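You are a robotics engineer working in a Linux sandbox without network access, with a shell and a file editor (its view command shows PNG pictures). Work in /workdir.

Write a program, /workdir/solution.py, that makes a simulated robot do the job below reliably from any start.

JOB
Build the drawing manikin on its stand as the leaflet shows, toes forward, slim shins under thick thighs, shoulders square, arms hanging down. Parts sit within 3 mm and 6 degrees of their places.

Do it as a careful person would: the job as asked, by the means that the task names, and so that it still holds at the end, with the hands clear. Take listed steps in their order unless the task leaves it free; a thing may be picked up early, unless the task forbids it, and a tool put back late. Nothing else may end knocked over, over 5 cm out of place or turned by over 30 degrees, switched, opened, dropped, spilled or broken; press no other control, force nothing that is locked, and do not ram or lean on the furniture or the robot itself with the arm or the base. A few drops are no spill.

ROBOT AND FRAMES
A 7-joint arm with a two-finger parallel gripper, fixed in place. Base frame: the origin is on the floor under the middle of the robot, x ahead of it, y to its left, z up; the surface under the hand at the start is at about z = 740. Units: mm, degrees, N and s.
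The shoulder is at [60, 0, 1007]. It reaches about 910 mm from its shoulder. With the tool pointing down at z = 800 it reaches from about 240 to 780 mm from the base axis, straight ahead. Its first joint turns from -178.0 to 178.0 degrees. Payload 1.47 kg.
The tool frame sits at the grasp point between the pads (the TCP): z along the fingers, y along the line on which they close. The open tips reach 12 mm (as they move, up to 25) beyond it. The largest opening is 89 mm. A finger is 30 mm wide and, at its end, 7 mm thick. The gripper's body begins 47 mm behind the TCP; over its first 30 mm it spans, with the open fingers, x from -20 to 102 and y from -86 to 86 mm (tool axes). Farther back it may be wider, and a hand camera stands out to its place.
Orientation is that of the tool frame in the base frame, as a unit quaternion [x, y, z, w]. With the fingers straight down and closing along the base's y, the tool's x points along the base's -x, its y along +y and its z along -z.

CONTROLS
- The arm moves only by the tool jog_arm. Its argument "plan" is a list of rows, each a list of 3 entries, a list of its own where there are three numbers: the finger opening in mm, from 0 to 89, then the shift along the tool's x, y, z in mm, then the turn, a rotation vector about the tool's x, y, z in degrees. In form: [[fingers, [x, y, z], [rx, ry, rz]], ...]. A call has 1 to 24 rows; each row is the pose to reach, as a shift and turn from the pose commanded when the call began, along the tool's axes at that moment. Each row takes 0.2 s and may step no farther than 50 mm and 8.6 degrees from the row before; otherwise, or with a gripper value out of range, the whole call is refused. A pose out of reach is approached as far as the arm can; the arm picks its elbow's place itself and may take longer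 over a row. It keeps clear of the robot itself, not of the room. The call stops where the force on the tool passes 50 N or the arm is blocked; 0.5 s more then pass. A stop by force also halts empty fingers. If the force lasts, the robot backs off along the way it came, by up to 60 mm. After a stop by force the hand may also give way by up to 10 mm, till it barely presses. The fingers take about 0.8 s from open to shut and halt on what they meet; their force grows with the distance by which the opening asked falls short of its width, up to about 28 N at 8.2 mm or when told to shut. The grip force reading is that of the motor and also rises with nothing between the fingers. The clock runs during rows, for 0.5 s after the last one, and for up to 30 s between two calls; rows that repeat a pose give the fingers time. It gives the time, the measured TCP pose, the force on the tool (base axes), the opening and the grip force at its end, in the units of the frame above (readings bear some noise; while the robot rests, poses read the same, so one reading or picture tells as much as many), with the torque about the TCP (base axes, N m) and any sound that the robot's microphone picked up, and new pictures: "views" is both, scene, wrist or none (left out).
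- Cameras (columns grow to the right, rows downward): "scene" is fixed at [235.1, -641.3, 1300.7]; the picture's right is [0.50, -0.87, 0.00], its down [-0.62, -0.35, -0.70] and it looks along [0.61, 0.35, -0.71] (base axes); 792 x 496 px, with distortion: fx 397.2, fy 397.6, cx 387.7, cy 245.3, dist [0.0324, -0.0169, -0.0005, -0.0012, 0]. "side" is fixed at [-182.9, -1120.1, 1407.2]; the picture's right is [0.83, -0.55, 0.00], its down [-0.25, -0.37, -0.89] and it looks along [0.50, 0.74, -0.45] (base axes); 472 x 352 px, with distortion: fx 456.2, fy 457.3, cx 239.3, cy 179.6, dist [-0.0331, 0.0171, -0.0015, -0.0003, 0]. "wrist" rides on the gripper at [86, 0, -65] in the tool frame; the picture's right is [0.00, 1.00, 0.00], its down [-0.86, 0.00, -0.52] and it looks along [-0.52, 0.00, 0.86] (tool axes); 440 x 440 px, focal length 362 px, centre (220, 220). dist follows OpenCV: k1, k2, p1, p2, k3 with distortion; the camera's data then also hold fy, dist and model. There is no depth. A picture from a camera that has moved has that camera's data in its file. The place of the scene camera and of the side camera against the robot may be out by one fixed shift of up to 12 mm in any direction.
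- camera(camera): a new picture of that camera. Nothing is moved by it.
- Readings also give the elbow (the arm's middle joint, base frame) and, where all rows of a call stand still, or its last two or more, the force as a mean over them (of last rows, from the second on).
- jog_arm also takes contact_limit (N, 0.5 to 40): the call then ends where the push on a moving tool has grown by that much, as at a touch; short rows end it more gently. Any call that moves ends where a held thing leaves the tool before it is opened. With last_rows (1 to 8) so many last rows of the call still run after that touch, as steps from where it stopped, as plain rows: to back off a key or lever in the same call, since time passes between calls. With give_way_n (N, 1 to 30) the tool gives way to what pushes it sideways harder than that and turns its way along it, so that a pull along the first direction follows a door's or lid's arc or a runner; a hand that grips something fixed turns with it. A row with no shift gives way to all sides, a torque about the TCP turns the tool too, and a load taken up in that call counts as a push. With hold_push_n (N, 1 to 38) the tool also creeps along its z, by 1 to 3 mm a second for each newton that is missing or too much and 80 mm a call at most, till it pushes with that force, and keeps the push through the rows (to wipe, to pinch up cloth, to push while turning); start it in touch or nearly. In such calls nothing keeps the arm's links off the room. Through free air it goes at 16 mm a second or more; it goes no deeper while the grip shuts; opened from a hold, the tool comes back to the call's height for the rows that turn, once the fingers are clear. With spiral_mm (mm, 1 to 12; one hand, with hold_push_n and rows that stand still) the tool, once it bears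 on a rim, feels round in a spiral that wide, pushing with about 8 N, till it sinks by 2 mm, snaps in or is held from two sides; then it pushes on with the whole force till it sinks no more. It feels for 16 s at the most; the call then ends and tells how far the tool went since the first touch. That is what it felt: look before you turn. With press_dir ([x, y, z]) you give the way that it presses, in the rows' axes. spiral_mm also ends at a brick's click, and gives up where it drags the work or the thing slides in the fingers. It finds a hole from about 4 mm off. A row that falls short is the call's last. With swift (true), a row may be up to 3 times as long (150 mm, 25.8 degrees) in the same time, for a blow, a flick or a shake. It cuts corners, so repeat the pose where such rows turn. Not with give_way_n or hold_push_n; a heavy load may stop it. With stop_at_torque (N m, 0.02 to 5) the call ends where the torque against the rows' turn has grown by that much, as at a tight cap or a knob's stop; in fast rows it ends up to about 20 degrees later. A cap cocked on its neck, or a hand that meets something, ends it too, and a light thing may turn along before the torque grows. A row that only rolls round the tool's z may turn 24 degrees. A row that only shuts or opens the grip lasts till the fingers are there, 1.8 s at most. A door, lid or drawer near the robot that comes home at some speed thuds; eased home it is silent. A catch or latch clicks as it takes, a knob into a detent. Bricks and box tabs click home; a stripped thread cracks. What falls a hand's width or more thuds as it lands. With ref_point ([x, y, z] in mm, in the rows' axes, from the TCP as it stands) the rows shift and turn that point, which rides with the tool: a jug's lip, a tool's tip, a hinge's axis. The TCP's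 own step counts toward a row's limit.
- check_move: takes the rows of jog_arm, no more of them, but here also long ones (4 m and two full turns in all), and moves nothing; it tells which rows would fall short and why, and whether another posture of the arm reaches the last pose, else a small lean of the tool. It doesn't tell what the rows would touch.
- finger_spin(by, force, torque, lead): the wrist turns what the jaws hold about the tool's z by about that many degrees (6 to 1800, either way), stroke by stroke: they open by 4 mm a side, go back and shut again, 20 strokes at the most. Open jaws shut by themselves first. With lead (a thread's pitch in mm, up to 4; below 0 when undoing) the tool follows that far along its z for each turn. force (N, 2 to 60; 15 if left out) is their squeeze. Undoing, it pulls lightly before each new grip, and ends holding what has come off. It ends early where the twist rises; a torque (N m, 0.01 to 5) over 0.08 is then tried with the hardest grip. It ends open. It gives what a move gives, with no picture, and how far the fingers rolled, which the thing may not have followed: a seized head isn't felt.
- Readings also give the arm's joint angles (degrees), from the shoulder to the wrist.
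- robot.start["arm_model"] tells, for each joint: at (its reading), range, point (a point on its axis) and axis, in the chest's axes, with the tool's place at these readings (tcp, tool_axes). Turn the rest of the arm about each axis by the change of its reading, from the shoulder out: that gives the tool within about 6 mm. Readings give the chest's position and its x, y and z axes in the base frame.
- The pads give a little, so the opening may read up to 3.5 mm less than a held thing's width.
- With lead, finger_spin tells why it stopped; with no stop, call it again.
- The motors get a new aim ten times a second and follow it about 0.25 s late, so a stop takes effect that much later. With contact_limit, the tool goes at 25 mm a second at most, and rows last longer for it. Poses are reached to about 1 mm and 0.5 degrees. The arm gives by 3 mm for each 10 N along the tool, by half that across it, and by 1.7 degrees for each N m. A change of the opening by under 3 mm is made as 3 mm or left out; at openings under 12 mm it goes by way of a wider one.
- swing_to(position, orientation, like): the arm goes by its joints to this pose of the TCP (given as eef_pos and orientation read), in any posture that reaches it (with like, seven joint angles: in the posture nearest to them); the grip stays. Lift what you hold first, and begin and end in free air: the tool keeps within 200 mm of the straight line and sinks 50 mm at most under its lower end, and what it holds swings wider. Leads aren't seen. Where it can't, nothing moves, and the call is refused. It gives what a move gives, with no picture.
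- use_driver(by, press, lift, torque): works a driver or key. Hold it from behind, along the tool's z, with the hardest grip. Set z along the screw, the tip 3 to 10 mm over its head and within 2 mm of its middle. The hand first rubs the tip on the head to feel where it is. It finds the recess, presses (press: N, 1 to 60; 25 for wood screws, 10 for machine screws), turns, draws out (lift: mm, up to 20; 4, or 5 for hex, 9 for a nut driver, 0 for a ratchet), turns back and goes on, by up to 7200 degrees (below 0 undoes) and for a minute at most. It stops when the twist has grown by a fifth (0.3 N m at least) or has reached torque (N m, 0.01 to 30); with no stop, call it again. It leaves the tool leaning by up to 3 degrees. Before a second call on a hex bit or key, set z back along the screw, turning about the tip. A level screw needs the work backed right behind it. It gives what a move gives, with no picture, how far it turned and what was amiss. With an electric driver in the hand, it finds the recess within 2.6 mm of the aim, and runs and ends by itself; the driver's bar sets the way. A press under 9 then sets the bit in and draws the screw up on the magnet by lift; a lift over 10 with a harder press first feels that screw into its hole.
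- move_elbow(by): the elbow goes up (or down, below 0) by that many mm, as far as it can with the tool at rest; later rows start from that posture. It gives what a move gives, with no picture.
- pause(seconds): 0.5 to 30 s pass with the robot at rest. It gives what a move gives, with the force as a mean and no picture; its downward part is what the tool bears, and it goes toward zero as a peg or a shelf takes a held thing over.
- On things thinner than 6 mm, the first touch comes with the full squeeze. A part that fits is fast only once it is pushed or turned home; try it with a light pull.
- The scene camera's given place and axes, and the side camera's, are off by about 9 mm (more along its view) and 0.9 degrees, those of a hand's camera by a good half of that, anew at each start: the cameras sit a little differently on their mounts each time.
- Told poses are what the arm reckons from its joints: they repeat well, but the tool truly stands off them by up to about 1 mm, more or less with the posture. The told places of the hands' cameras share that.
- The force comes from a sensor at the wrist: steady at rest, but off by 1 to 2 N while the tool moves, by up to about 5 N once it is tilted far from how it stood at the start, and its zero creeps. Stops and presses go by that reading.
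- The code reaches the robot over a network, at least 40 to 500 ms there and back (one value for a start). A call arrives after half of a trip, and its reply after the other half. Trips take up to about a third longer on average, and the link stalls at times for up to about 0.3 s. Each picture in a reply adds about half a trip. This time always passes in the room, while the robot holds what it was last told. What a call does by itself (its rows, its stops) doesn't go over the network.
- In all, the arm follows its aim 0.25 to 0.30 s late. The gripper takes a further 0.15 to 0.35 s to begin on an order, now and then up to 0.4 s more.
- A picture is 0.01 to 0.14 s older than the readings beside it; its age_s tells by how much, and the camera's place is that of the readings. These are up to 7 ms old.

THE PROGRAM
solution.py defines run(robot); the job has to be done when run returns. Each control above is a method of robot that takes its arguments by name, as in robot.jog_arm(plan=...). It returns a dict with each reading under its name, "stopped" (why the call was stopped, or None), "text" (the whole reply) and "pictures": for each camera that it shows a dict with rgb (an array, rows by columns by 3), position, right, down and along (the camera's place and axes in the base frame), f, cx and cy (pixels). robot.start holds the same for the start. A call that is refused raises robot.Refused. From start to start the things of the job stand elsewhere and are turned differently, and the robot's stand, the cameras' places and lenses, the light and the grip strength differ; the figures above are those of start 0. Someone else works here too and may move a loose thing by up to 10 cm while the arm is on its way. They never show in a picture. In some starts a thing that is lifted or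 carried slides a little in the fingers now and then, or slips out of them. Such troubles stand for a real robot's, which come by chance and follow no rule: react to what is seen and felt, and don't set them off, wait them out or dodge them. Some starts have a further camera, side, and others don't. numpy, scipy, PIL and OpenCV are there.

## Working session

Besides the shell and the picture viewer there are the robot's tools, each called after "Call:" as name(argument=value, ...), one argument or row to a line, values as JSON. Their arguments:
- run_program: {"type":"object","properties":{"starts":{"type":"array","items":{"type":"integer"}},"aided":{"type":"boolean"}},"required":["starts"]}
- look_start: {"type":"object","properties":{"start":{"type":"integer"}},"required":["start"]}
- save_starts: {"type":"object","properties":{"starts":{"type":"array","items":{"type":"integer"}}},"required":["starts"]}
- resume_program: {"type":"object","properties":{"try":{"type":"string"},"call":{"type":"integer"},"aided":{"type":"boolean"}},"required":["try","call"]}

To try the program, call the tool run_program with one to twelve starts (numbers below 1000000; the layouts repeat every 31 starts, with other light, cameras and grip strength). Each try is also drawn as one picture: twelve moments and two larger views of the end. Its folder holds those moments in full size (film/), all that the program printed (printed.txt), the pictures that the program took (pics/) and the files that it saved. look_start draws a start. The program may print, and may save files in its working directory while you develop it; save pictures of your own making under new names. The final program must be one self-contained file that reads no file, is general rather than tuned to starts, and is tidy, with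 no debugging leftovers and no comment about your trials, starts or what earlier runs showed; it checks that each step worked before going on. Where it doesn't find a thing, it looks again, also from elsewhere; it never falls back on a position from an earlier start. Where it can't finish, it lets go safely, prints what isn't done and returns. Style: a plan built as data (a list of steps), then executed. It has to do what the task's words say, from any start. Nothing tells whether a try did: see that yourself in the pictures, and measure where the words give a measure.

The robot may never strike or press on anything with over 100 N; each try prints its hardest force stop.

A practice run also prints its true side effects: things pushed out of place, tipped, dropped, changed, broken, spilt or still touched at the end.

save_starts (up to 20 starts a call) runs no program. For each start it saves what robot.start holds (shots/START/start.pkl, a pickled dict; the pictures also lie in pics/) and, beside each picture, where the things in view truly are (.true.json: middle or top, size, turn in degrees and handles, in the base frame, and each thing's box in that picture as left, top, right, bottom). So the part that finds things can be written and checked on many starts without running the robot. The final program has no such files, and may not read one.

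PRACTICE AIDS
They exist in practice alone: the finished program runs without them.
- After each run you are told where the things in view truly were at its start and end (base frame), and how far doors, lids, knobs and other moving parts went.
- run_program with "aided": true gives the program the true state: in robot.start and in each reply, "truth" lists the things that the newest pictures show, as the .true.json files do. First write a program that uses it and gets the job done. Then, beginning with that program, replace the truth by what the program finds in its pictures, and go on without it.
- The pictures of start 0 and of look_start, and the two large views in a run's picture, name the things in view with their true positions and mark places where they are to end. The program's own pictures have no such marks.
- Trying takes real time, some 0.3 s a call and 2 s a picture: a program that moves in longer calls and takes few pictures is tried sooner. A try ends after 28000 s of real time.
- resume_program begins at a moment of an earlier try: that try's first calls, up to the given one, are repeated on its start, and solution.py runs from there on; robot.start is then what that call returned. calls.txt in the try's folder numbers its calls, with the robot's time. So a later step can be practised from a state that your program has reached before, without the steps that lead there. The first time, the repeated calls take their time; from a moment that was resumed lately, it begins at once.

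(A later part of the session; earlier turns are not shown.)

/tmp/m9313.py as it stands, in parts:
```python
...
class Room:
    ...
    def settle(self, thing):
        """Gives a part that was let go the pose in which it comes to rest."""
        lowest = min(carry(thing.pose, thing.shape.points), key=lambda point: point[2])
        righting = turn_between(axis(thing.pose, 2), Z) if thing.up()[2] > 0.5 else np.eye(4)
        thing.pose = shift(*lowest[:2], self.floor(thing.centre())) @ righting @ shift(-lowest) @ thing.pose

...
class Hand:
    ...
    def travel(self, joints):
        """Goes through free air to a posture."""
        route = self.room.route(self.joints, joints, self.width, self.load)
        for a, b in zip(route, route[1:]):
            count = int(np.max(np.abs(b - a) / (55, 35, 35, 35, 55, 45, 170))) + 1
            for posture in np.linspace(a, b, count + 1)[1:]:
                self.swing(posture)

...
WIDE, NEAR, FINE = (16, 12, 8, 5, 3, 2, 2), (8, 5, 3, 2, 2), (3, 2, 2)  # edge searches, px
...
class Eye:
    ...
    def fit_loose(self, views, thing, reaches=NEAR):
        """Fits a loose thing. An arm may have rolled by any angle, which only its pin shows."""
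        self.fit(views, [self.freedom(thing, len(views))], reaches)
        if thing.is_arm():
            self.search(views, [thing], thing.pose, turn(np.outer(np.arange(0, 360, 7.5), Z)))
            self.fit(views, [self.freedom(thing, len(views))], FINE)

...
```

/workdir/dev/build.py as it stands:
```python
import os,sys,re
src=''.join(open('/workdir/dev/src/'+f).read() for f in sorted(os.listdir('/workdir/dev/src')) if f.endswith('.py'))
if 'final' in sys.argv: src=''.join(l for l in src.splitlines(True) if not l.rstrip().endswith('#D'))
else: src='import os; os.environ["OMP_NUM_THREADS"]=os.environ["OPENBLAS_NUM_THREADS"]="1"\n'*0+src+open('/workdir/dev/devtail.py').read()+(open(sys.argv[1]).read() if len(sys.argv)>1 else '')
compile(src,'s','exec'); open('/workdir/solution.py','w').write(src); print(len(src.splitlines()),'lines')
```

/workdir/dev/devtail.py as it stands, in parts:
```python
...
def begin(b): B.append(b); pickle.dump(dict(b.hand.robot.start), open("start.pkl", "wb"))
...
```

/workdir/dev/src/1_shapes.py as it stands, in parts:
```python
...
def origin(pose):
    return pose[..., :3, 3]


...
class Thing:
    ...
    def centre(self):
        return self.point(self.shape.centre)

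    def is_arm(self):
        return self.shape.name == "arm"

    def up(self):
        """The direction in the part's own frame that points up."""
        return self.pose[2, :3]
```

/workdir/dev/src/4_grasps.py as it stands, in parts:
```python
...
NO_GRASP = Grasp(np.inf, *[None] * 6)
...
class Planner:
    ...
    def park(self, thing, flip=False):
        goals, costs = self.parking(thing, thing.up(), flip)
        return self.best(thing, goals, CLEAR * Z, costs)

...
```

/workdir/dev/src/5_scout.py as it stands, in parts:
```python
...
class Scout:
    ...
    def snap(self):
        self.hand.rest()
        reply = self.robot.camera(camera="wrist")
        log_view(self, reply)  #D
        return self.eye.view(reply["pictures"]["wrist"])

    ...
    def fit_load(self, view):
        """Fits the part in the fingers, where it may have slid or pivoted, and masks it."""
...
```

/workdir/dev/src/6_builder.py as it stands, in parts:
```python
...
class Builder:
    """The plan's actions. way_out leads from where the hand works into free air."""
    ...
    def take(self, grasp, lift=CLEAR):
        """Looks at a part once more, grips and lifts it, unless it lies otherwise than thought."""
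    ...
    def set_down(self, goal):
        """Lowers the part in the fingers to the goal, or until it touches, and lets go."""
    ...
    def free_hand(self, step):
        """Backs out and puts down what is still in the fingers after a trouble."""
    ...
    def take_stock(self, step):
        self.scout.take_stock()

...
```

Call:
resume_program(
  try="032_start2",
  call=472,
  aided=true,
)

```text
start 2: the program ran to its end; ended at 1225 s after 238 calls; force stops 0; side effects: none; picture: runs/034_start2/film.png
truly, at the start (base frame, mm): manikin stand middle [617.0, 105.0, 774.0], turned 154.0 degrees; manikin foot middle [337.0, 342.0, 757.0], turned -108.0 degrees; manikin shin middle [105.0, 463.0, 791.0], turned 30.0 degrees; manikin thigh middle [302.0, 272.0, 795.0], turned -9.0 degrees; manikin foot middle [394.0, 375.0, 757.0], turned -163.0 degrees; manikin shin middle [609.0, -48.0, 791.0], turned -102.0 degrees; manikin thigh middle [721.0, 172.0, 795.0], turned 86.0 degrees; manikin hips middle [178.0, 424.0, 783.0], turned -175.0 degrees; manikin waist ball middle [376.0, 445.0, 759.0], turned -115.0 degrees; manikin chest middle [632.0, 253.0, 787.0], turned -60.0 degrees; manikin head middle [412.0, 192.0, 775.0], turned -117.0 degrees; manikin arm middle [155.0, 547.0, 757.0], turned 135.0 degrees; manikin arm middle [699.0, -1.0, 757.0], turned -45.0 degrees
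truly, at the end (base frame, mm): manikin stand middle [617.0, 106.0, 774.0], turned 155.0 degrees; manikin foot middle [594.0, 103.0, 777.0], turned -26.0 degrees; manikin shin middle [599.0, 114.0, 827.0], turned 68.0 degrees; manikin thigh middle [636.0, 97.0, 901.0], turned -176.0 degrees; manikin foot middle [631.0, 86.0, 777.0], turned -25.0 degrees; manikin shin middle [635.0, 97.0, 827.0], turned 50.0 degrees; manikin thigh middle [600.0, 114.0, 901.0], turned -22.0 degrees; manikin hips middle [618.0, 106.0, 967.0], turned 153.0 degrees; manikin waist ball middle [618.0, 106.0, 977.0], turned -132.0 degrees; manikin chest middle [618.0, 107.0, 1025.0], turned 155.0 degrees; manikin head middle [618.0, 107.0, 1075.0], turned -129.0 degrees; manikin arm middle [589.0, 120.0, 975.0], turned 154.0 degrees; manikin arm middle [647.0, 93.0, 975.0], turned -25.0 degrees
tipped chest [  1.23 -32.34  -1.83] [11.15 -0.56 -0.21] (32.42 11.17) 0.97
tipped head [  1.15 -44.65  -2.88] [10.28 -0.67 -1.36] (44.76 10.30) 0.99
tipped left arm [ -0.24 -36.88  -2.23] [-0.55  2.67 -1.94] (36.95 2.72) 1.00
tipped right arm [  2.95 -34.79  -2.03] [-0.69 -2.05 -1.24] (34.97 2.17) 1.00
fix head chest [ 0.64 -0.51 -0.31] [ 0.33  0.28 -2.11] (0.88 2.15) 0.93
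fix head head [ 0.28 -0.39 -0.48] [ 0.36 -0.09 -1.43] (0.68 0.37) 1.00
fix head left arm [-0.58 -5.71 -0.59] [-4.65  2.07 -1.68] (5.77 5.09) 0.98
fix head right arm [ 2.02 -4.35 -0.68] [-5.82 -2.   -1.62] (4.84 6.15) 1.00
fix left arm chest [ 0.15  0.19 -0.19] [-0.13  0.17 -1.46] (0.31 1.48) 0.93
fix left arm head [-0.15  0.48 -0.33] [ 0.02  0.14 -1.43] (0.60 0.14) 1.00
fix left arm left arm [-0.83 -0.37 -0.38] [-0.43  0.58 -0.62] (0.99 0.72) 0.98
fix left arm right arm [ 1.56 -4.52 -0.63] [-6.24 -2.03 -0.57] (4.82 6.56) 1.00
fix right arm chest [-0.12  0.34 -0.17] [ 0.03  0.14 -1.28] (0.39 1.29) 0.95
fix right arm head [-0.39  0.65 -0.35] [ 0.02  0.09 -0.73] (0.83 0.10) 0.99
fix right arm left arm [-0.85 -0.45 -0.39] [-0.46  0.34 -0.83] (1.04 0.57) 0.98
fix right arm right arm [ 0.59  0.64 -0.66] [-0.59 -0.71 -0.83] (1.10 0.92) 0.98
tipped chest [-0.17 23.25 -1.12] [-7.14 -0.22  0.73] (23.28 7.18) 0.95
tipped head [-0.4  31.2  -1.33] [-7.25 -0.49 -1.46] (31.24 7.27) 0.99
tipped left arm [-0.91 22.06 -0.87] [-3.58  0.31 -0.4 ] (22.09 3.59) 0.97
tipped right arm [ 1.4  26.35 -1.12] [ 0.56 -2.41 -0.4 ] (26.41 2.48) 0.95
fix head chest [-0.22 -0.89 -0.25] [ 0.73  0.04 -1.68] (0.95 1.83) 0.92
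fix head head [-0.12 -0.4  -0.4 ] [ 0.34  0.23 -1.31] (0.58 0.41) 1.00
fix head left arm [-2.23  4.96 -0.37] [ 6.32  2.02 -0.24] (5.45 6.64) 0.98
fix head right arm [ 1.43  4.95 -0.5 ] [ 5.94 -2.07 -0.33] (5.18 6.29) 0.99
fix left arm chest [ 0.13  1.   -0.13] [-0.54 -0.03 -0.75] (1.02 0.93) 0.93
fix left arm head [ 0.36  2.03 -0.34] [-0.4   0.22 -0.44] (2.09 0.46) 1.00
fix left arm left arm [-0.51  1.24 -0.43] [-0.36  0.85 -0.11] (1.41 0.93) 0.98
fix left arm right arm [ 1.32  6.47 -0.47] [ 5.51 -1.52 -0.19] (6.62 5.71) 0.98
fix right arm chest [-0.23  0.73 -0.24] [-0.48  0.   -1.01] (0.80 1.12) 0.96
fix right arm head [-0.08  1.54 -0.42] [-0.46  0.11 -0.08] (1.60 0.48) 1.00
fix right arm left arm [-0.63  0.98 -0.49] [-0.07  0.65 -0.17] (1.27 0.66) 0.98
fix right arm right arm [ 0.41  0.93 -0.71] [-0.39 -0.72 -0.18] (1.25 0.82) 0.99
```

```bash
cd /workdir/dev; cat > tmp/flip.py <<'EOF'
def run(robot):
    b = Builder(robot); begin(b); b.take_stock(None); s = b.scout
    for k in range(4):
        try:
            arms = sorted([t for t in b.room.things if t.is_arm()], key=lambda t: abs(norm(t.centre()[:2]) - 520))
            arm = arms[0 if k != 1 else 1]; c, u = arm.centre(), arm.up()
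            g = b.planner.park(arm, True)
            if g is NO_GRASP: print(k, "no grasp", c); continue
            b.take(g)
            if not b.hand.load: print(k, "replan"); continue
            b.hand.travel(g.place.laden); s.fit_load(s.snap()); b.set_down(g.goal); b.room.settle(arm)
            s.eye.fit_loose([s.snap()], arm, WIDE); m = arm.match
            s.take_stock()
            new = min([t for t in b.room.things if t.is_arm()], key=lambda t: norm(t.centre() - arm.centre()))
            print(k, "%.0f" % g.cost, origin(g.hold).round(), "up", u.round(1), "->", g.goal[2, :3].round(1), "->", new.up().round(1), "moved", (new.centre() - arm.centre()).round(), "match %.2f" % m)
        except Trouble as e:
            print(k, e); b.free_hand(None); s.take_stock()
EOF
python build.py tmp/flip.py
```

```text
1970 lines
```

Call:
run_program(
  starts=[2,13,16,17],
  aided=true,
)

```text
start 2: the program ran to its end; ended at 453 s after 252 calls; force stops 0; side effects: none; picture: runs/035_start2/film.png
truly, at the start (base frame, mm): manikin stand middle [617.0, 105.0, 774.0], turned 154.0 degrees; manikin foot middle [337.0, 342.0, 757.0], turned -108.0 degrees; manikin shin middle [105.0, 463.0, 791.0], turned 30.0 degrees; manikin thigh middle [302.0, 272.0, 795.0], turned -9.0 degrees; manikin foot middle [394.0, 375.0, 757.0], turned -163.0 degrees; manikin shin middle [609.0, -48.0, 791.0], turned -102.0 degrees; manikin thigh middle [721.0, 172.0, 795.0], turned 86.0 degrees; manikin hips middle [178.0, 424.0, 783.0], turned -175.0 degrees; manikin waist ball middle [376.0, 445.0, 759.0], turned -115.0 degrees; manikin chest middle [632.0, 253.0, 787.0], turned -60.0 degrees; manikin head middle [412.0, 192.0, 775.0], turned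 -117.0 degrees; manikin arm middle [155.0, 547.0, 757.0], turned 135.0 degrees; manikin arm middle [699.0, -1.0, 757.0], turned -45.0 degrees
truly, at the end (base frame, mm): manikin stand middle [617.0, 105.0, 774.0], turned 154.0 degrees; manikin foot middle [337.0, 342.0, 757.0], turned -108.0 degrees; manikin shin middle [105.0, 463.0, 791.0], turned 30.0 degrees; manikin thigh middle [302.0, 272.0, 795.0], turned -9.0 degrees; manikin foot middle [394.0, 375.0, 757.0], turned -163.0 degrees; manikin shin middle [609.0, -48.0, 791.0], turned -102.0 degrees; manikin thigh middle [721.0, 172.0, 795.0], turned 86.0 degrees; manikin hips middle [178.0, 424.0, 783.0], turned -175.0 degrees; manikin waist ball middle [376.0, 445.0, 759.0], turned -115.0 degrees; manikin chest middle [632.0, 253.0, 787.0], turned -60.0 degrees; manikin head middle [412.0, 192.0, 775.0], turned -117.0 degrees; manikin arm middle [451.0, 283.0, 755.0], turned -84.0 degrees; manikin arm middle [699.0, -1.0, 757.0], turned -45.0 degrees; manikin work board middle [426.0, 272.0, 750.0], turned -45.0 degrees; manikin leaflet middle [698.0, 443.0, 873.0], turned -42.0 degrees
0 554 [ 0. 21.  3.] up [-0.1  1.   0. ] -> [ 0.  -0.3 -1. ] -> [ 0.3 -0.9  0. ] moved [-16. -45. -48.] match 0.00
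1 replan
2 386 [  6. -24.   8.] up [ 0.3 -0.9  0. ] -> [ 0.   0.3 -1. ] -> [0.3 1.  0. ] moved [ 30. -40. -48.] match 0.00
3 366 [ 6. 22. 35.] up [0.3 1.  0. ] -> [ 0.  -0.3 -1. ] -> [ 0.3 -1.   0. ] moved [-33.  -6. -48.] match 0.03

start 13: the program ran to its end; ended at 487 s after 256 calls; force stops 0; side effects: none; picture: runs/035_start13/film.png
truly, at the start (base frame, mm): manikin stand middle [528.0, 444.0, 774.0], turned -45.0 degrees; manikin foot middle [300.0, 612.0, 757.0], turned -152.0 degrees; manikin shin middle [417.0, 356.0, 791.0], turned 6.0 degrees; manikin thigh middle [517.0, 315.0, 795.0], turned 158.0 degrees; manikin foot middle [413.0, 519.0, 757.0], turned -145.0 degrees; manikin shin middle [595.0, 511.0, 791.0], turned 90.0 degrees; manikin thigh middle [575.0, 352.0, 795.0], turned 169.0 degrees; manikin hips middle [233.0, 512.0, 783.0], turned -5.0 degrees; manikin waist ball middle [271.0, 416.0, 759.0], turned 173.0 degrees; manikin chest middle [643.0, 398.0, 787.0], turned -62.0 degrees; manikin head middle [520.0, 179.0, 775.0], turned 166.0 degrees; manikin arm middle [226.0, 689.0, 757.0], turned 135.0 degrees; manikin arm middle [769.0, 138.0, 757.0], turned -45.0 degrees
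truly, at the end (base frame, mm): manikin stand middle [528.0, 444.0, 774.0], turned -45.0 degrees; manikin foot middle [300.0, 612.0, 757.0], turned -152.0 degrees; manikin shin middle [417.0, 356.0, 791.0], turned 6.0 degrees; manikin thigh middle [517.0, 315.0, 795.0], turned 158.0 degrees; manikin foot middle [413.0, 519.0, 757.0], turned -145.0 degrees; manikin shin middle [595.0, 511.0, 791.0], turned 90.0 degrees; manikin thigh middle [575.0, 352.0, 795.0], turned 169.0 degrees; manikin hips middle [233.0, 512.0, 783.0], turned -5.0 degrees; manikin waist ball middle [271.0, 416.0, 759.0], turned 173.0 degrees; manikin chest middle [643.0, 398.0, 787.0], turned -62.0 degrees; manikin head middle [520.0, 179.0, 775.0], turned 166.0 degrees; manikin arm middle [189.0, 585.0, 755.0], turned -39.0 degrees; manikin arm middle [619.0, 200.0, 755.0], turned -36.0 degrees; manikin work board middle [496.0, 412.0, 750.0], turned -45.0 degrees
0 499 [ 0. 25. 41.] up [-0.1  1.   0. ] -> [ 0.  -0.3 -1. ] -> [ 0.4 -0.9  0. ] moved [-15.  -8. -48.] match 0.00
1 500 [ -0. -23.  63.] up [-0.1 -1.   0. ] -> [ 0.   0.3 -1. ] -> [0.3 0.9 0. ] moved [-40. -33. -52.] match 0.02
2 483 [-6. 22.  9.] up [0.3 0.9 0. ] -> [ 0.  -0.3 -1. ] -> [ 0.2 -1.   0. ] moved [-41. -35. -48.] match 0.00
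3 replan

start 16: the program ran to its end; ended at 591 s after 317 calls; force stops 0; side effects: none; picture: runs/035_start16/film.png
truly, at the start (base frame, mm): manikin stand middle [393.0, 361.0, 774.0], turned 125.0 degrees; manikin foot middle [219.0, 385.0, 757.0], turned -51.0 degrees; manikin shin middle [172.0, 445.0, 791.0], turned -12.0 degrees; manikin thigh middle [486.0, 497.0, 795.0], turned 148.0 degrees; manikin foot middle [339.0, 264.0, 757.0], turned -7.0 degrees; manikin shin middle [817.0, 164.0, 791.0], turned 90.0 degrees; manikin thigh middle [542.0, 353.0, 795.0], turned 154.0 degrees; manikin hips middle [344.0, 557.0, 783.0], turned -15.0 degrees; manikin waist ball middle [116.0, 499.0, 759.0], turned 95.0 degrees; manikin chest middle [698.0, 148.0, 787.0], turned -4.0 degrees; manikin head middle [594.0, 31.0, 775.0], turned 148.0 degrees; manikin arm middle [197.0, 604.0, 757.0], turned 135.0 degrees; manikin arm middle [741.0, 54.0, 757.0], turned -45.0 degrees; manikin work board middle [468.0, 328.0, 750.0], turned -45.0 degrees
truly, at the end (base frame, mm): manikin stand middle [393.0, 361.0, 774.0], turned 125.0 degrees; manikin foot middle [219.0, 385.0, 757.0], turned -51.0 degrees; manikin shin middle [172.0, 445.0, 791.0], turned -12.0 degrees; manikin thigh middle [486.0, 497.0, 795.0], turned 148.0 degrees; manikin foot middle [339.0, 264.0, 757.0], turned -7.0 degrees; manikin shin middle [817.0, 164.0, 791.0], turned 90.0 degrees; manikin thigh middle [542.0, 353.0, 795.0], turned 154.0 degrees; manikin hips middle [344.0, 557.0, 783.0], turned -15.0 degrees; manikin waist ball middle [116.0, 499.0, 759.0], turned 95.0 degrees; manikin chest middle [698.0, 148.0, 787.0], turned -4.0 degrees; manikin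 head middle [594.0, 31.0, 775.0], turned 148.0 degrees; manikin arm middle [520.0, 289.0, 755.0], turned -101.0 degrees; manikin arm middle [237.0, 552.0, 755.0], turned -124.0 degrees; manikin work board middle [468.0, 328.0, 750.0], turned -45.0 degrees; manikin leaflet middle [626.0, 644.0, 873.0], turned -54.0 degrees
0 460 [ 0. 25. 41.] up [-0.1  1.   0. ] -> [ 0.  -0.3 -1. ] -> [ 0.2 -1.   0. ] moved [-24.   4. -48.] match 0.00
1 451 [ -6. -24.  41.] up [-0.2 -1.   0. ] -> [ 0.   0.3 -1. ] -> [0.2 1.  0. ] moved [ 20. -13. -48.] match 0.00
2 444 [  6. -22.  35.] up [ 0.3 -1.   0. ] -> [ 0.   0.3 -1. ] -> [0.3 0.9 0. ] moved [-30. -31. -48.] match 0.00
3 410 [ 4. 17.  2.] up [0.3 0.9 0. ] -> [ 0.  -0.3 -1. ] -> [ 0.3 -1.   0. ] moved [-48.  20. -48.] match 0.00

start 17: the program ran to its end; ended at 672 s after 327 calls; force stops 0; side effects: none; picture: runs/035_start17/film.png
truly, at the start (base frame, mm): manikin stand middle [457.0, 311.0, 774.0], turned 49.0 degrees; manikin foot middle [284.0, 297.0, 757.0], turned -145.0 degrees; manikin shin middle [297.0, 224.0, 791.0], turned 139.0 degrees; manikin thigh middle [341.0, 273.0, 795.0], turned 131.0 degrees; manikin foot middle [477.0, 40.0, 757.0], turned -152.0 degrees; manikin shin middle [539.0, 370.0, 791.0], turned 8.0 degrees; manikin thigh middle [332.0, 475.0, 795.0], turned 38.0 degrees; manikin hips middle [59.0, 426.0, 783.0], turned -106.0 degrees; manikin waist ball middle [259.0, 385.0, 759.0], turned -151.0 degrees; manikin chest middle [655.0, 189.0, 787.0], turned -132.0 degrees; manikin head middle [556.0, 130.0, 775.0], turned -74.0 degrees; manikin arm middle [76.0, 622.0, 757.0], turned 135.0 degrees; manikin arm middle [618.0, 71.0, 757.0], turned -45.0 degrees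; manikin work board middle [346.0, 345.0, 750.0], turned -45.0 degrees; manikin leaflet middle [568.0, 569.0, 873.0], turned -45.0 degrees
truly, at the end (base frame, mm): manikin stand middle [457.0, 311.0, 774.0], turned 49.0 degrees; manikin foot middle [284.0, 297.0, 757.0], turned -145.0 degrees; manikin shin middle [297.0, 224.0, 791.0], turned 139.0 degrees; manikin thigh middle [341.0, 273.0, 795.0], turned 131.0 degrees; manikin foot middle [477.0, 40.0, 757.0], turned -152.0 degrees; manikin shin middle [539.0, 370.0, 791.0], turned 8.0 degrees; manikin thigh middle [332.0, 475.0, 795.0], turned 38.0 degrees; manikin hips middle [59.0, 426.0, 783.0], turned -106.0 degrees; manikin waist ball middle [259.0, 385.0, 759.0], turned -151.0 degrees; manikin chest middle [655.0, 189.0, 787.0], turned -132.0 degrees; manikin head middle [556.0, 130.0, 775.0], turned -74.0 degrees; manikin arm middle [80.0, 620.0, 755.0], turned 134.0 degrees; manikin arm middle [202.0, 541.0, 755.0], turned -144.0 degrees; manikin work board middle [346.0, 345.0, 750.0], turned -45.0 degrees; manikin leaflet middle [568.0, 569.0, 873.0], turned -45.0 degrees
0 508 [ -0. -23.  63.] up [-0.1 -1.   0. ] -> [ 0.   0.3 -1. ] -> [0.2 1.  0. ] moved [ 30. -28. -48.] match 0.00
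1 the fingers missed the arm
2 519 [ 6. 22. 63.] up [0.3 1.  0. ] -> [ 0.  -0.3 -1. ] -> [ 0.3 -1.   0. ] moved [ 28. -25. -48.] match 0.00
3 530 [  6. -21.  64.] up [ 0.3 -1.   0. ] -> [ 0.   0.3 -1. ] -> [0.3 1.  0. ] moved [ 17. -21. -48.] match 0.00
```

```bash
cd /workdir/dev; cat tail2.py; python build.py tail2.py
```

```text
TRIES = 4
1954 lines
```

Call:
run_program(
  starts=[43,53,54,55,57,58,59,60,62,66,67,71],
  aided=true,
)

```text
start 43: the program ran to its end; ended at 1011 s after 591 calls; force stops 0; side effects: none; picture: runs/036_start43/film.png
truly, at the start (base frame, mm): manikin stand middle [408.0, 475.0, 774.0], turned -10.0 degrees; manikin foot middle [490.0, 249.0, 757.0], turned -27.0 degrees; manikin shin middle [148.0, 577.0, 791.0], turned 55.0 degrees; manikin thigh middle [344.0, 578.0, 795.0], turned 94.0 degrees; manikin foot middle [265.0, 388.0, 757.0], turned 101.0 degrees; manikin shin middle [483.0, 139.0, 791.0], turned 7.0 degrees; manikin thigh middle [533.0, 373.0, 795.0], turned -120.0 degrees; manikin hips middle [257.0, 624.0, 783.0], turned -108.0 degrees; manikin waist ball middle [87.0, 524.0, 759.0], turned 100.0 degrees; manikin chest middle [349.0, 213.0, 787.0], turned -105.0 degrees; manikin head middle [473.0, 67.0, 775.0], turned -133.0 degrees; manikin arm middle [118.0, 663.0, 757.0], turned 133.0 degrees; manikin arm middle [644.0, 96.0, 757.0], turned -47.0 degrees; manikin work board middle [380.0, 378.0, 750.0], turned -47.0 degrees; manikin leaflet middle [602.0, 620.0, 873.0], turned -47.0 degrees
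truly, at the end (base frame, mm): manikin stand middle [408.0, 476.0, 774.0], turned 14.0 degrees; manikin foot middle [430.0, 469.0, 777.0], turned 14.0 degrees; manikin shin middle [388.0, 471.0, 827.0], turned -128.0 degrees; manikin thigh middle [388.0, 471.0, 901.0], turned 121.0 degrees; manikin foot middle [392.0, 459.0, 777.0], turned 15.0 degrees; manikin shin middle [427.0, 481.0, 827.0], turned 116.0 degrees; manikin thigh middle [427.0, 481.0, 901.0], turned 48.0 degrees; manikin hips middle [408.0, 476.0, 967.0], turned 14.0 degrees; manikin waist ball middle [408.0, 476.0, 977.0], turned -69.0 degrees; manikin chest middle [408.0, 476.0, 1025.0], turned 15.0 degrees; manikin head middle [408.0, 476.0, 1075.0], turned -100.0 degrees; manikin arm middle [377.0, 467.0, 975.0], turned -166.0 degrees; manikin arm middle [439.0, 484.0, 975.0], turned 15.0 degrees; manikin work board middle [380.0, 378.0, 750.0], turned -47.0 degrees; manikin leaflet middle [602.0, 620.0, 873.0], turned -47.0 degrees
waist ball: the fingers missed the waist ball
The manikin is built.

start 53: the program ran to its end; ended at 866 s after 563 calls; force stops 0; side effects: none; picture: runs/036_start53/film.png
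truly, at the start (base frame, mm): manikin stand middle [306.0, 221.0, 774.0], turned -88.0 degrees; manikin foot middle [208.0, 500.0, 757.0], turned -12.0 degrees; manikin shin middle [482.0, 388.0, 791.0], turned -116.0 degrees; manikin thigh middle [404.0, 305.0, 795.0], turned -58.0 degrees; manikin foot middle [715.0, 14.0, 757.0], turned 139.0 degrees; manikin shin middle [477.0, 228.0, 791.0], turned 13.0 degrees; manikin thigh middle [512.0, -29.0, 795.0], turned 70.0 degrees; manikin hips middle [354.0, 413.0, 783.0], turned -161.0 degrees; manikin waist ball middle [272.0, 620.0, 759.0], turned 71.0 degrees; manikin chest middle [579.0, 112.0, 787.0], turned -139.0 degrees; manikin head middle [597.0, -49.0, 775.0], turned 72.0 degrees; manikin arm middle [119.0, 583.0, 757.0], turned 135.0 degrees; manikin arm middle [663.0, 34.0, 757.0], turned -45.0 degrees; manikin work board middle [390.0, 308.0, 750.0], turned -45.0 degrees
truly, at the end (base frame, mm): manikin stand middle [305.0, 221.0, 774.0], turned -139.0 degrees; manikin foot middle [282.0, 216.0, 777.0], turned -138.0 degrees; manikin shin middle [320.0, 234.0, 827.0], turned 18.0 degrees; manikin thigh middle [320.0, 234.0, 901.0], turned -61.0 degrees; manikin foot middle [312.0, 243.0, 777.0], turned -138.0 degrees; manikin shin middle [290.0, 207.0, 827.0], turned 101.0 degrees; manikin thigh middle [290.0, 208.0, 901.0], turned -22.0 degrees; manikin hips middle [305.0, 221.0, 967.0], turned -139.0 degrees; manikin waist ball middle [305.0, 221.0, 977.0], turned -68.0 degrees; manikin chest middle [305.0, 221.0, 1025.0], turned -139.0 degrees; manikin head middle [305.0, 221.0, 1075.0], turned -113.0 degrees; manikin arm middle [281.0, 199.0, 975.0], turned -139.0 degrees; manikin arm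 middle [329.0, 241.0, 975.0], turned 43.0 degrees; manikin work board middle [390.0, 308.0, 750.0], turned -45.0 degrees
The manikin is built.

start 54: the program ran to its end; ended at 1039 s after 594 calls; force stops 0; side effects: none; picture: runs/036_start54/film.png
truly, at the start (base frame, mm): manikin stand middle [416.0, 346.0, 774.0], turned 2.0 degrees; manikin foot middle [273.0, 578.0, 757.0], turned 179.0 degrees; manikin shin middle [120.0, 404.0, 782.0], turned 12.0 degrees; manikin thigh middle [239.0, 416.0, 795.0], turned -147.0 degrees; manikin foot middle [687.0, 202.0, 757.0], turned -154.0 degrees; manikin shin middle [715.0, 283.0, 791.0], turned 105.0 degrees; manikin thigh middle [641.0, 105.0, 795.0], turned -165.0 degrees; manikin hips middle [347.0, 485.0, 783.0], turned -155.0 degrees; manikin waist ball middle [144.0, 481.0, 759.0], turned 123.0 degrees; manikin chest middle [549.0, 294.0, 787.0], turned -106.0 degrees; manikin head middle [617.0, -10.0, 775.0], turned 176.0 degrees; manikin arm middle [151.0, 631.0, 757.0], turned 135.0 degrees; manikin arm middle [695.0, 82.0, 757.0], turned -45.0 degrees
truly, at the end (base frame, mm): manikin stand middle [430.0, 426.0, 774.0], turned 13.0 degrees; manikin foot middle [453.0, 420.0, 777.0], turned 15.0 degrees; manikin shin middle [450.0, 431.0, 827.0], turned 145.0 degrees; manikin thigh middle [450.0, 431.0, 901.0], turned -92.0 degrees; manikin foot middle [414.0, 411.0, 777.0], turned 14.0 degrees; manikin shin middle [411.0, 422.0, 827.0], turned 114.0 degrees; manikin thigh middle [411.0, 422.0, 901.0], turned 27.0 degrees; manikin hips middle [430.0, 427.0, 967.0], turned -167.0 degrees; manikin waist ball middle [430.0, 427.0, 977.0], turned -136.0 degrees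; manikin chest middle [430.0, 427.0, 1025.0], turned 15.0 degrees; manikin head middle [431.0, 426.0, 1075.0], turned 32.0 degrees; manikin arm middle [399.0, 420.0, 975.0], turned -167.0 degrees; manikin arm middle [462.0, 435.0, 975.0], turned 15.0 degrees; manikin work board middle [422.0, 356.0, 750.0], turned -45.0 degrees; manikin leaflet middle [570.0, 613.0, 873.0], turned -43.0 degrees
stand: the fingers missed the stand
The manikin is built.

start 55: the program ran to its end; ended at 739 s after 475 calls; force stops 0; side effects: none; picture: runs/036_start55/film.png
truly, at the start (base frame, mm): manikin stand middle [425.0, 322.0, 774.0], turned 29.0 degrees; manikin foot middle [340.0, 436.0, 757.0], turned -47.0 degrees; manikin shin middle [103.0, 587.0, 782.0], turned -20.0 degrees; manikin thigh middle [69.0, 422.0, 795.0], turned 175.0 degrees; manikin foot middle [296.0, 377.0, 757.0], turned -125.0 degrees; manikin shin middle [481.0, 163.0, 791.0], turned -112.0 degrees; manikin thigh middle [789.0, 100.0, 795.0], turned -119.0 degrees; manikin hips middle [143.0, 372.0, 783.0], turned 127.0 degrees; manikin waist ball middle [301.0, 300.0, 759.0], turned 129.0 degrees; manikin chest middle [460.0, 91.0, 787.0], turned -153.0 degrees; manikin head middle [598.0, 303.0, 775.0], turned -40.0 degrees; manikin arm middle [152.0, 543.0, 757.0], turned 135.0 degrees; manikin arm middle [699.0, -4.0, 757.0], turned -45.0 degrees; manikin work board middle [424.0, 269.0, 750.0], turned -45.0 degrees
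truly, at the end (base frame, mm): manikin stand middle [424.0, 322.0, 774.0], turned 29.0 degrees; manikin foot middle [413.0, 302.0, 777.0], turned 29.0 degrees; manikin shin middle [442.0, 331.0, 827.0], turned -120.0 degrees; manikin thigh middle [442.0, 331.0, 901.0], turned 77.0 degrees; manikin foot middle [448.0, 321.0, 777.0], turned 29.0 degrees; manikin shin middle [407.0, 312.0, 827.0], turned -162.0 degrees; manikin thigh middle [407.0, 312.0, 901.0], turned -138.0 degrees; manikin hips middle [424.0, 322.0, 967.0], turned 28.0 degrees; manikin waist ball middle [425.0, 322.0, 977.0], turned 37.0 degrees; manikin chest middle [424.0, 322.0, 1025.0], turned -151.0 degrees; manikin head middle [424.0, 322.0, 1075.0], turned 108.0 degrees; manikin arm middle [396.0, 306.0, 975.0], turned -152.0 degrees; manikin arm middle [452.0, 337.0, 975.0], turned 28.0 degrees; manikin work board middle [424.0, 269.0, 750.0], turned -45.0 degrees; manikin leaflet middle [648.0, 502.0, 873.0], turned -38.0 degrees
The manikin is built.

start 57: the program ran to its end; ended at 1000 s after 607 calls; force stops 0; side effects: none; picture: runs/036_start57/film.png
truly, at the start (base frame, mm): manikin stand middle [421.0, -19.0, 774.0], turned 25.0 degrees; manikin foot middle [427.0, 97.0, 757.0], turned -57.0 degrees; manikin shin middle [327.0, 315.0, 791.0], turned -108.0 degrees; manikin thigh middle [374.0, 244.0, 795.0], turned 1.0 degrees; manikin foot middle [576.0, -153.0, 757.0], turned -137.0 degrees; manikin shin middle [566.0, -80.0, 791.0], turned -82.0 degrees; manikin thigh middle [283.0, -256.0, 795.0], turned 47.0 degrees; manikin hips middle [593.0, 277.0, 783.0], turned -107.0 degrees; manikin waist ball middle [536.0, 34.0, 759.0], turned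 -157.0 degrees; manikin chest middle [472.0, -323.0, 787.0], turned 135.0 degrees; manikin head middle [426.0, -240.0, 775.0], turned -158.0 degrees; manikin arm middle [443.0, 377.0, 757.0], turned 90.0 degrees; manikin arm middle [437.0, -396.0, 757.0], turned -90.0 degrees
truly, at the end (base frame, mm): manikin stand middle [420.0, -19.0, 774.0], turned 0.0 degrees; manikin foot middle [401.0, -7.0, 777.0], turned 179.0 degrees; manikin shin middle [440.0, -19.0, 827.0], turned 94.0 degrees; manikin thigh middle [441.0, -19.0, 901.0], turned 88.0 degrees; manikin foot middle [441.0, -7.0, 777.0], turned -179.0 degrees; manikin shin middle [400.0, -19.0, 827.0], turned 73.0 degrees; manikin thigh middle [400.0, -19.0, 901.0], turned 67.0 degrees; manikin hips middle [420.0, -19.0, 967.0], turned 0.0 degrees; manikin waist ball middle [421.0, -19.0, 977.0], turned 72.0 degrees; manikin chest middle [421.0, -19.0, 1025.0], turned -180.0 degrees; manikin head middle [421.0, -19.0, 1075.0], turned -93.0 degrees; manikin arm middle [452.0, -19.0, 975.0], turned 1.0 degrees; manikin arm middle [389.0, -19.0, 975.0], turned -178.0 degrees; manikin leaflet middle [763.0, -112.0, 873.0], turned -94.0 degrees; manikin work board middle [438.0, -10.0, 750.0], turned -90.0 degrees
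The manikin is built.

start 58: the program ran to its end; ended at 785 s after 496 calls; force stops 0; side effects: none; picture: runs/036_start58/film.png
truly, at the start (base frame, mm): manikin stand middle [434.0, -73.0, 774.0], turned -107.0 degrees; manikin foot middle [536.0, 206.0, 757.0], turned 174.0 degrees; manikin shin middle [312.0, 130.0, 791.0], turned -140.0 degrees; manikin thigh middle [386.0, 42.0, 795.0], turned -94.0 degrees; manikin foot middle [367.0, -383.0, 757.0], turned -116.0 degrees; manikin shin middle [571.0, -278.0, 791.0], turned -30.0 degrees; manikin thigh middle [560.0, -51.0, 795.0], turned -119.0 degrees; manikin hips middle [468.0, 230.0, 783.0], turned -102.0 degrees; manikin waist ball middle [337.0, 66.0, 759.0], turned 121.0 degrees; manikin chest middle [561.0, -200.0, 787.0], turned -108.0 degrees; manikin head middle [403.0, -224.0, 775.0], turned -89.0 degrees; manikin arm middle [438.0, 300.0, 757.0], turned 88.0 degrees; manikin arm middle [416.0, -473.0, 757.0], turned -92.0 degrees; manikin work board middle [425.0, -86.0, 750.0], turned -92.0 degrees; manikin leaflet middle [750.0, -108.0, 873.0], turned -91.0 degrees
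truly, at the end (base frame, mm): manikin stand middle [434.0, -73.0, 774.0], turned 174.0 degrees; manikin foot middle [415.0, -59.0, 777.0], turned 174.0 degrees; manikin shin middle [454.0, -75.0, 827.0], turned -52.0 degrees; manikin thigh middle [414.0, -71.0, 901.0], turned 96.0 degrees; manikin foot middle [455.0, -63.0, 777.0], turned 174.0 degrees; manikin shin middle [414.0, -71.0, 827.0], turned 139.0 degrees; manikin thigh middle [454.0, -75.0, 901.0], turned 96.0 degrees; manikin hips middle [433.0, -73.0, 967.0], turned -7.0 degrees; manikin waist ball middle [433.0, -73.0, 977.0], turned 169.0 degrees; manikin chest middle [433.0, -73.0, 1025.0], turned 173.0 degrees; manikin head middle [433.0, -73.0, 1075.0], turned 99.0 degrees; manikin arm middle [402.0, -70.0, 975.0], turned 173.0 degrees; manikin arm middle [465.0, -76.0, 975.0], turned -6.0 degrees; manikin leaflet middle [750.0, -108.0, 873.0], turned -91.0 degrees; manikin work board middle [425.0, -86.0, 750.0], turned -92.0 degrees
The manikin is built.

start 59: the program ran to its end; ended at 939 s after 576 calls; force stops 0; side effects: none; picture: runs/036_start59/film.png
truly, at the start (base frame, mm): manikin stand middle [408.0, 216.0, 774.0], turned 139.0 degrees; manikin foot middle [516.0, 291.0, 757.0], turned -84.0 degrees; manikin shin middle [46.0, 456.0, 791.0], turned -63.0 degrees; manikin thigh middle [292.0, 306.0, 795.0], turned -109.0 degrees; manikin foot middle [335.0, 527.0, 757.0], turned 103.0 degrees; manikin shin middle [427.0, 48.0, 791.0], turned 65.0 degrees; manikin thigh middle [502.0, 384.0, 795.0], turned -26.0 degrees; manikin hips middle [285.0, 630.0, 783.0], turned 35.0 degrees; manikin waist ball middle [323.0, 420.0, 759.0], turned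 121.0 degrees; manikin chest middle [661.0, 237.0, 787.0], turned 99.0 degrees; manikin head middle [701.0, 137.0, 775.0], turned 53.0 degrees; manikin arm middle [94.0, 614.0, 757.0], turned 134.0 degrees; manikin arm middle [629.0, 56.0, 757.0], turned -46.0 degrees; manikin work board middle [360.0, 334.0, 750.0], turned -46.0 degrees; manikin leaflet middle [619.0, 490.0, 873.0], turned -45.0 degrees
truly, at the end (base frame, mm): manikin stand middle [408.0, 217.0, 774.0], turned -157.0 degrees; manikin foot middle [394.0, 198.0, 777.0], turned 24.0 degrees; manikin shin middle [426.0, 225.0, 827.0], turned -117.0 degrees; manikin thigh middle [426.0, 225.0, 901.0], turned 50.0 degrees; manikin foot middle [431.0, 214.0, 777.0], turned 23.0 degrees; manikin shin middle [389.0, 209.0, 827.0], turned 24.0 degrees; manikin thigh middle [389.0, 208.0, 901.0], turned 168.0 degrees; manikin hips middle [408.0, 217.0, 967.0], turned -156.0 degrees; manikin waist ball middle [408.0, 217.0, 977.0], turned -66.0 degrees; manikin chest middle [408.0, 217.0, 1025.0], turned -156.0 degrees; manikin head middle [408.0, 217.0, 1075.0], turned -65.0 degrees; manikin arm middle [379.0, 203.0, 975.0], turned -157.0 degrees; manikin arm middle [437.0, 229.0, 975.0], turned 25.0 degrees
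The manikin is built.

start 60: the program ran to its end; ended at 1246 s after 745 calls; force stops 0; side effects: none; picture: runs/036_start60/film.png
truly, at the start (base frame, mm): manikin stand middle [362.0, 453.0, 774.0], turned -116.0 degrees; manikin foot middle [357.0, 168.0, 754.0], turned -28.0 degrees; manikin shin middle [235.0, 572.0, 791.0], turned 133.0 degrees; manikin thigh middle [409.0, 574.0, 795.0], turned -28.0 degrees; manikin foot middle [400.0, 214.0, 757.0], turned 82.0 degrees; manikin shin middle [439.0, 124.0, 791.0], turned -176.0 degrees; manikin thigh middle [621.0, 145.0, 795.0], turned 25.0 degrees; manikin hips middle [313.0, 598.0, 783.0], turned -123.0 degrees; manikin waist ball middle [218.0, 341.0, 759.0], turned 125.0 degrees; manikin chest middle [505.0, 53.0, 787.0], turned -35.0 degrees; manikin head middle [599.0, 259.0, 775.0], turned -46.0 degrees; manikin arm middle [164.0, 602.0, 757.0], turned 136.0 degrees; manikin arm middle [716.0, 61.0, 757.0], turned -44.0 degrees; manikin work board middle [439.0, 330.0, 750.0], turned -44.0 degrees
truly, at the end (base frame, mm): manikin stand middle [363.0, 452.0, 774.0], turned -96.0 degrees; manikin foot middle [353.0, 474.0, 777.0], turned -96.0 degrees; manikin shin middle [365.0, 472.0, 827.0], turned 24.0 degrees; manikin thigh middle [366.0, 472.0, 901.0], turned -151.0 degrees; manikin foot middle [349.0, 433.0, 777.0], turned -95.0 degrees; manikin shin middle [361.0, 432.0, 827.0], turned 141.0 degrees; manikin thigh middle [361.0, 432.0, 901.0], turned -40.0 degrees; manikin hips middle [363.0, 452.0, 967.0], turned 83.0 degrees; manikin waist ball middle [363.0, 452.0, 977.0], turned 131.0 degrees; manikin chest middle [363.0, 452.0, 1025.0], turned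 85.0 degrees; manikin head middle [363.0, 452.0, 1075.0], turned 84.0 degrees; manikin arm middle [367.0, 484.0, 975.0], turned 83.0 degrees; manikin arm middle [360.0, 421.0, 975.0], turned -96.0 degrees; manikin work board middle [439.0, 330.0, 750.0], turned -44.0 degrees; manikin leaflet middle [656.0, 577.0, 873.0], turned -55.0 degrees
right foot: the foot slipped in the fingers
The manikin is built.

start 62: the program ran to its end; ended at 1342 s after 783 calls; force stops 0; side effects: none; picture: runs/036_start62/film.png
truly, at the start (base frame, mm): manikin stand middle [458.0, -176.0, 774.0], turned 94.0 degrees; manikin foot middle [310.0, 126.0, 757.0], turned -130.0 degrees; manikin shin middle [404.0, 42.0, 791.0], turned 139.0 degrees; manikin thigh middle [295.0, 29.0, 795.0], turned -84.0 degrees; manikin foot middle [404.0, -459.0, 757.0], turned 100.0 degrees; manikin shin middle [330.0, -166.0, 791.0], turned 21.0 degrees; manikin thigh middle [584.0, -65.0, 795.0], turned -3.0 degrees; manikin hips middle [454.0, 19.0, 783.0], turned -85.0 degrees; manikin waist ball middle [442.0, 213.0, 759.0], turned 168.0 degrees; manikin chest middle [540.0, -409.0, 787.0], turned 141.0 degrees; manikin head middle [578.0, -288.0, 775.0], turned -145.0 degrees; manikin arm middle [434.0, 264.0, 757.0], turned 91.0 degrees; manikin arm middle [452.0, -509.0, 757.0], turned -89.0 degrees; manikin work board middle [441.0, -123.0, 750.0], turned -89.0 degrees
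truly, at the end (base frame, mm): manikin stand middle [458.0, -176.0, 774.0], turned 140.0 degrees; manikin foot middle [436.0, -172.0, 777.0], turned -40.0 degrees; manikin shin middle [443.0, -163.0, 827.0], turned 113.0 degrees; manikin thigh middle [443.0, -163.0, 901.0], turned 94.0 degrees; manikin foot middle [466.0, -198.0, 777.0], turned -40.0 degrees; manikin shin middle [474.0, -189.0, 827.0], turned 116.0 degrees; manikin thigh middle [474.0, -189.0, 901.0], turned 76.0 degrees; manikin hips middle [459.0, -176.0, 967.0], turned 140.0 degrees; manikin waist ball middle [459.0, -176.0, 977.0], turned -36.0 degrees; manikin chest middle [458.0, -176.0, 1025.0], turned 142.0 degrees; manikin head middle [459.0, -176.0, 1075.0], turned 98.0 degrees; manikin arm middle [433.0, -157.0, 975.0], turned 142.0 degrees; manikin arm middle [484.0, -196.0, 975.0], turned -38.0 degrees; manikin work board middle [441.0, -123.0, 750.0], turned -89.0 degrees
left foot: the foot sits badly in the fingers
left foot: the foot slipped in the fingers
right foot: the foot slipped in the fingers
right foot: the foot slipped in the fingers
The manikin is built.

start 66: the program ran to its end; ended at 1118 s after 627 calls; force stops 0; side effects: none; picture: runs/036_start66/film.png
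truly, at the start (base frame, mm): manikin stand middle [311.0, 424.0, 774.0], turned 163.0 degrees; manikin foot middle [378.0, 201.0, 757.0], turned 22.0 degrees; manikin shin middle [326.0, 245.0, 791.0], turned -77.0 degrees; manikin thigh middle [466.0, 322.0, 795.0], turned 68.0 degrees; manikin foot middle [295.0, 177.0, 757.0], turned -15.0 degrees; manikin shin middle [566.0, 293.0, 791.0], turned 165.0 degrees; manikin thigh middle [451.0, 85.0, 795.0], turned -140.0 degrees; manikin hips middle [65.0, 431.0, 783.0], turned 81.0 degrees; manikin waist ball middle [107.0, 530.0, 759.0], turned -97.0 degrees; manikin chest middle [479.0, 237.0, 787.0], turned 125.0 degrees; manikin head middle [682.0, 1.0, 754.0], turned -88.0 degrees; manikin arm middle [81.0, 614.0, 757.0], turned 135.0 degrees; manikin arm middle [628.0, 67.0, 757.0], turned -45.0 degrees; manikin work board middle [354.0, 339.0, 750.0], turned -45.0 degrees
truly, at the end (base frame, mm): manikin stand middle [310.0, 424.0, 774.0], turned -146.0 degrees; manikin foot middle [334.0, 426.0, 777.0], turned 34.0 degrees; manikin shin middle [327.0, 435.0, 827.0], turned 3.0 degrees; manikin thigh middle [294.0, 413.0, 901.0], turned 11.0 degrees; manikin foot middle [301.0, 403.0, 777.0], turned 34.0 degrees; manikin shin middle [294.0, 413.0, 827.0], turned -87.0 degrees; manikin thigh middle [327.0, 435.0, 901.0], turned 20.0 degrees; manikin hips middle [310.0, 424.0, 967.0], turned 34.0 degrees; manikin waist ball middle [310.0, 424.0, 977.0], turned 139.0 degrees; manikin chest middle [310.0, 424.0, 1025.0], turned -146.0 degrees; manikin head middle [310.0, 424.0, 1075.0], turned -57.0 degrees; manikin arm middle [283.0, 406.0, 975.0], turned -146.0 degrees; manikin arm middle [335.0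, 443.0, 975.0], turned 34.0 degrees; manikin leaflet middle [574.0, 578.0, 873.0], turned -38.0 degrees; manikin work board middle [354.0, 339.0, 750.0], turned -45.0 degrees
The manikin is built.

start 67: the program ran to its end; ended at 1020 s after 589 calls; force stops 0; side effects: none; picture: runs/036_start67/film.png
truly, at the start (base frame, mm): manikin stand middle [373.0, 455.0, 774.0], turned 61.0 degrees; manikin foot middle [268.0, 328.0, 757.0], turned 26.0 degrees; manikin shin middle [141.0, 471.0, 791.0], turned -107.0 degrees; manikin thigh middle [444.0, 330.0, 795.0], turned 167.0 degrees; manikin foot middle [320.0, 356.0, 757.0], turned 48.0 degrees; manikin shin middle [603.0, 170.0, 791.0], turned 141.0 degrees; manikin thigh middle [518.0, 82.0, 795.0], turned 111.0 degrees; manikin hips middle [245.0, 689.0, 783.0], turned 133.0 degrees; manikin waist ball middle [29.0, 589.0, 759.0], turned 179.0 degrees; manikin chest middle [399.0, 250.0, 787.0], turned 101.0 degrees; manikin head middle [530.0, 353.0, 775.0], turned 135.0 degrees; manikin arm middle [102.0, 660.0, 757.0], turned 136.0 degrees; manikin arm middle [656.0, 121.0, 757.0], turned -44.0 degrees; manikin work board middle [378.0, 390.0, 750.0], turned -44.0 degrees; manikin leaflet middle [664.0, 540.0, 873.0], turned -50.0 degrees
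truly, at the end (base frame, mm): manikin stand middle [372.0, 454.0, 774.0], turned 27.0 degrees; manikin foot middle [360.0, 435.0, 777.0], turned 27.0 degrees; manikin shin middle [355.0, 445.0, 827.0], turned -103.0 degrees; manikin thigh middle [354.0, 446.0, 901.0], turned -32.0 degrees; manikin foot middle [396.0, 453.0, 777.0], turned 27.0 degrees; manikin shin middle [390.0, 464.0, 827.0], turned -57.0 degrees; manikin thigh middle [390.0, 464.0, 901.0], turned -125.0 degrees; manikin hips middle [373.0, 455.0, 967.0], turned 26.0 degrees; manikin waist ball middle [373.0, 455.0, 977.0], turned 147.0 degrees; manikin chest middle [372.0, 454.0, 1025.0], turned -152.0 degrees; manikin head middle [372.0, 455.0, 1075.0], turned 21.0 degrees; manikin arm middle [345.0, 440.0, 975.0], turned -153.0 degrees; manikin arm middle [401.0, 469.0, 975.0], turned 29.0 degrees; manikin work board middle [378.0, 390.0, 750.0], turned -44.0 degrees; manikin leaflet middle [664.0, 540.0, 873.0], turned -50.0 degrees
The manikin is built.

start 71: the program ran to its end; ended at 1023 s after 593 calls; force stops 0; side effects: none; picture: runs/036_start71/film.png
truly, at the start (base frame, mm): manikin stand middle [520.0, -141.0, 774.0], turned -17.0 degrees; manikin foot middle [500.0, -282.0, 757.0], turned -58.0 degrees; manikin shin middle [543.0, 237.0, 791.0], turned -23.0 degrees; manikin thigh middle [323.0, 158.0, 795.0], turned -25.0 degrees; manikin foot middle [501.0, -552.0, 755.0], turned -10.0 degrees; manikin shin middle [405.0, -427.0, 791.0], turned 16.0 degrees; manikin thigh middle [377.0, -45.0, 795.0], turned -17.0 degrees; manikin hips middle [471.0, 169.0, 783.0], turned 150.0 degrees; manikin waist ball middle [425.0, 38.0, 759.0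], turned 99.0 degrees; manikin chest middle [571.0, -393.0, 787.0], turned -180.0 degrees; manikin head middle [423.0, -246.0, 775.0], turned -87.0 degrees; manikin arm middle [439.0, 284.0, 757.0], turned 89.0 degrees; manikin arm middle [421.0, -488.0, 757.0], turned -91.0 degrees; manikin work board middle [428.0, -102.0, 750.0], turned -91.0 degrees; manikin leaflet middle [747.0, -62.0, 873.0], turned -90.0 degrees
truly, at the end (base frame, mm): manikin stand middle [521.0, -140.0, 774.0], turned -33.0 degrees; manikin foot middle [532.0, -161.0, 777.0], turned -33.0 degrees; manikin shin middle [538.0, -151.0, 827.0], turned 145.0 degrees; manikin thigh middle [505.0, -129.0, 901.0], turned -155.0 degrees; manikin foot middle [498.0, -139.0, 777.0], turned -32.0 degrees; manikin shin middle [504.0, -129.0, 827.0], turned 175.0 degrees; manikin thigh middle [539.0, -151.0, 901.0], turned -70.0 degrees; manikin hips middle [522.0, -140.0, 967.0], turned -32.0 degrees; manikin waist ball middle [522.0, -140.0, 977.0], turned -148.0 degrees; manikin chest middle [521.0, -140.0, 1025.0], turned -31.0 degrees; manikin head middle [522.0, -140.0, 1075.0], turned -58.0 degrees; manikin arm middle [495.0, -124.0, 975.0], turned 149.0 degrees; manikin arm middle [549.0, -157.0, 975.0], turned -32.0 degrees; manikin work board middle [428.0, -102.0, 750.0], turned -91.0 degrees
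The manikin is built.
```

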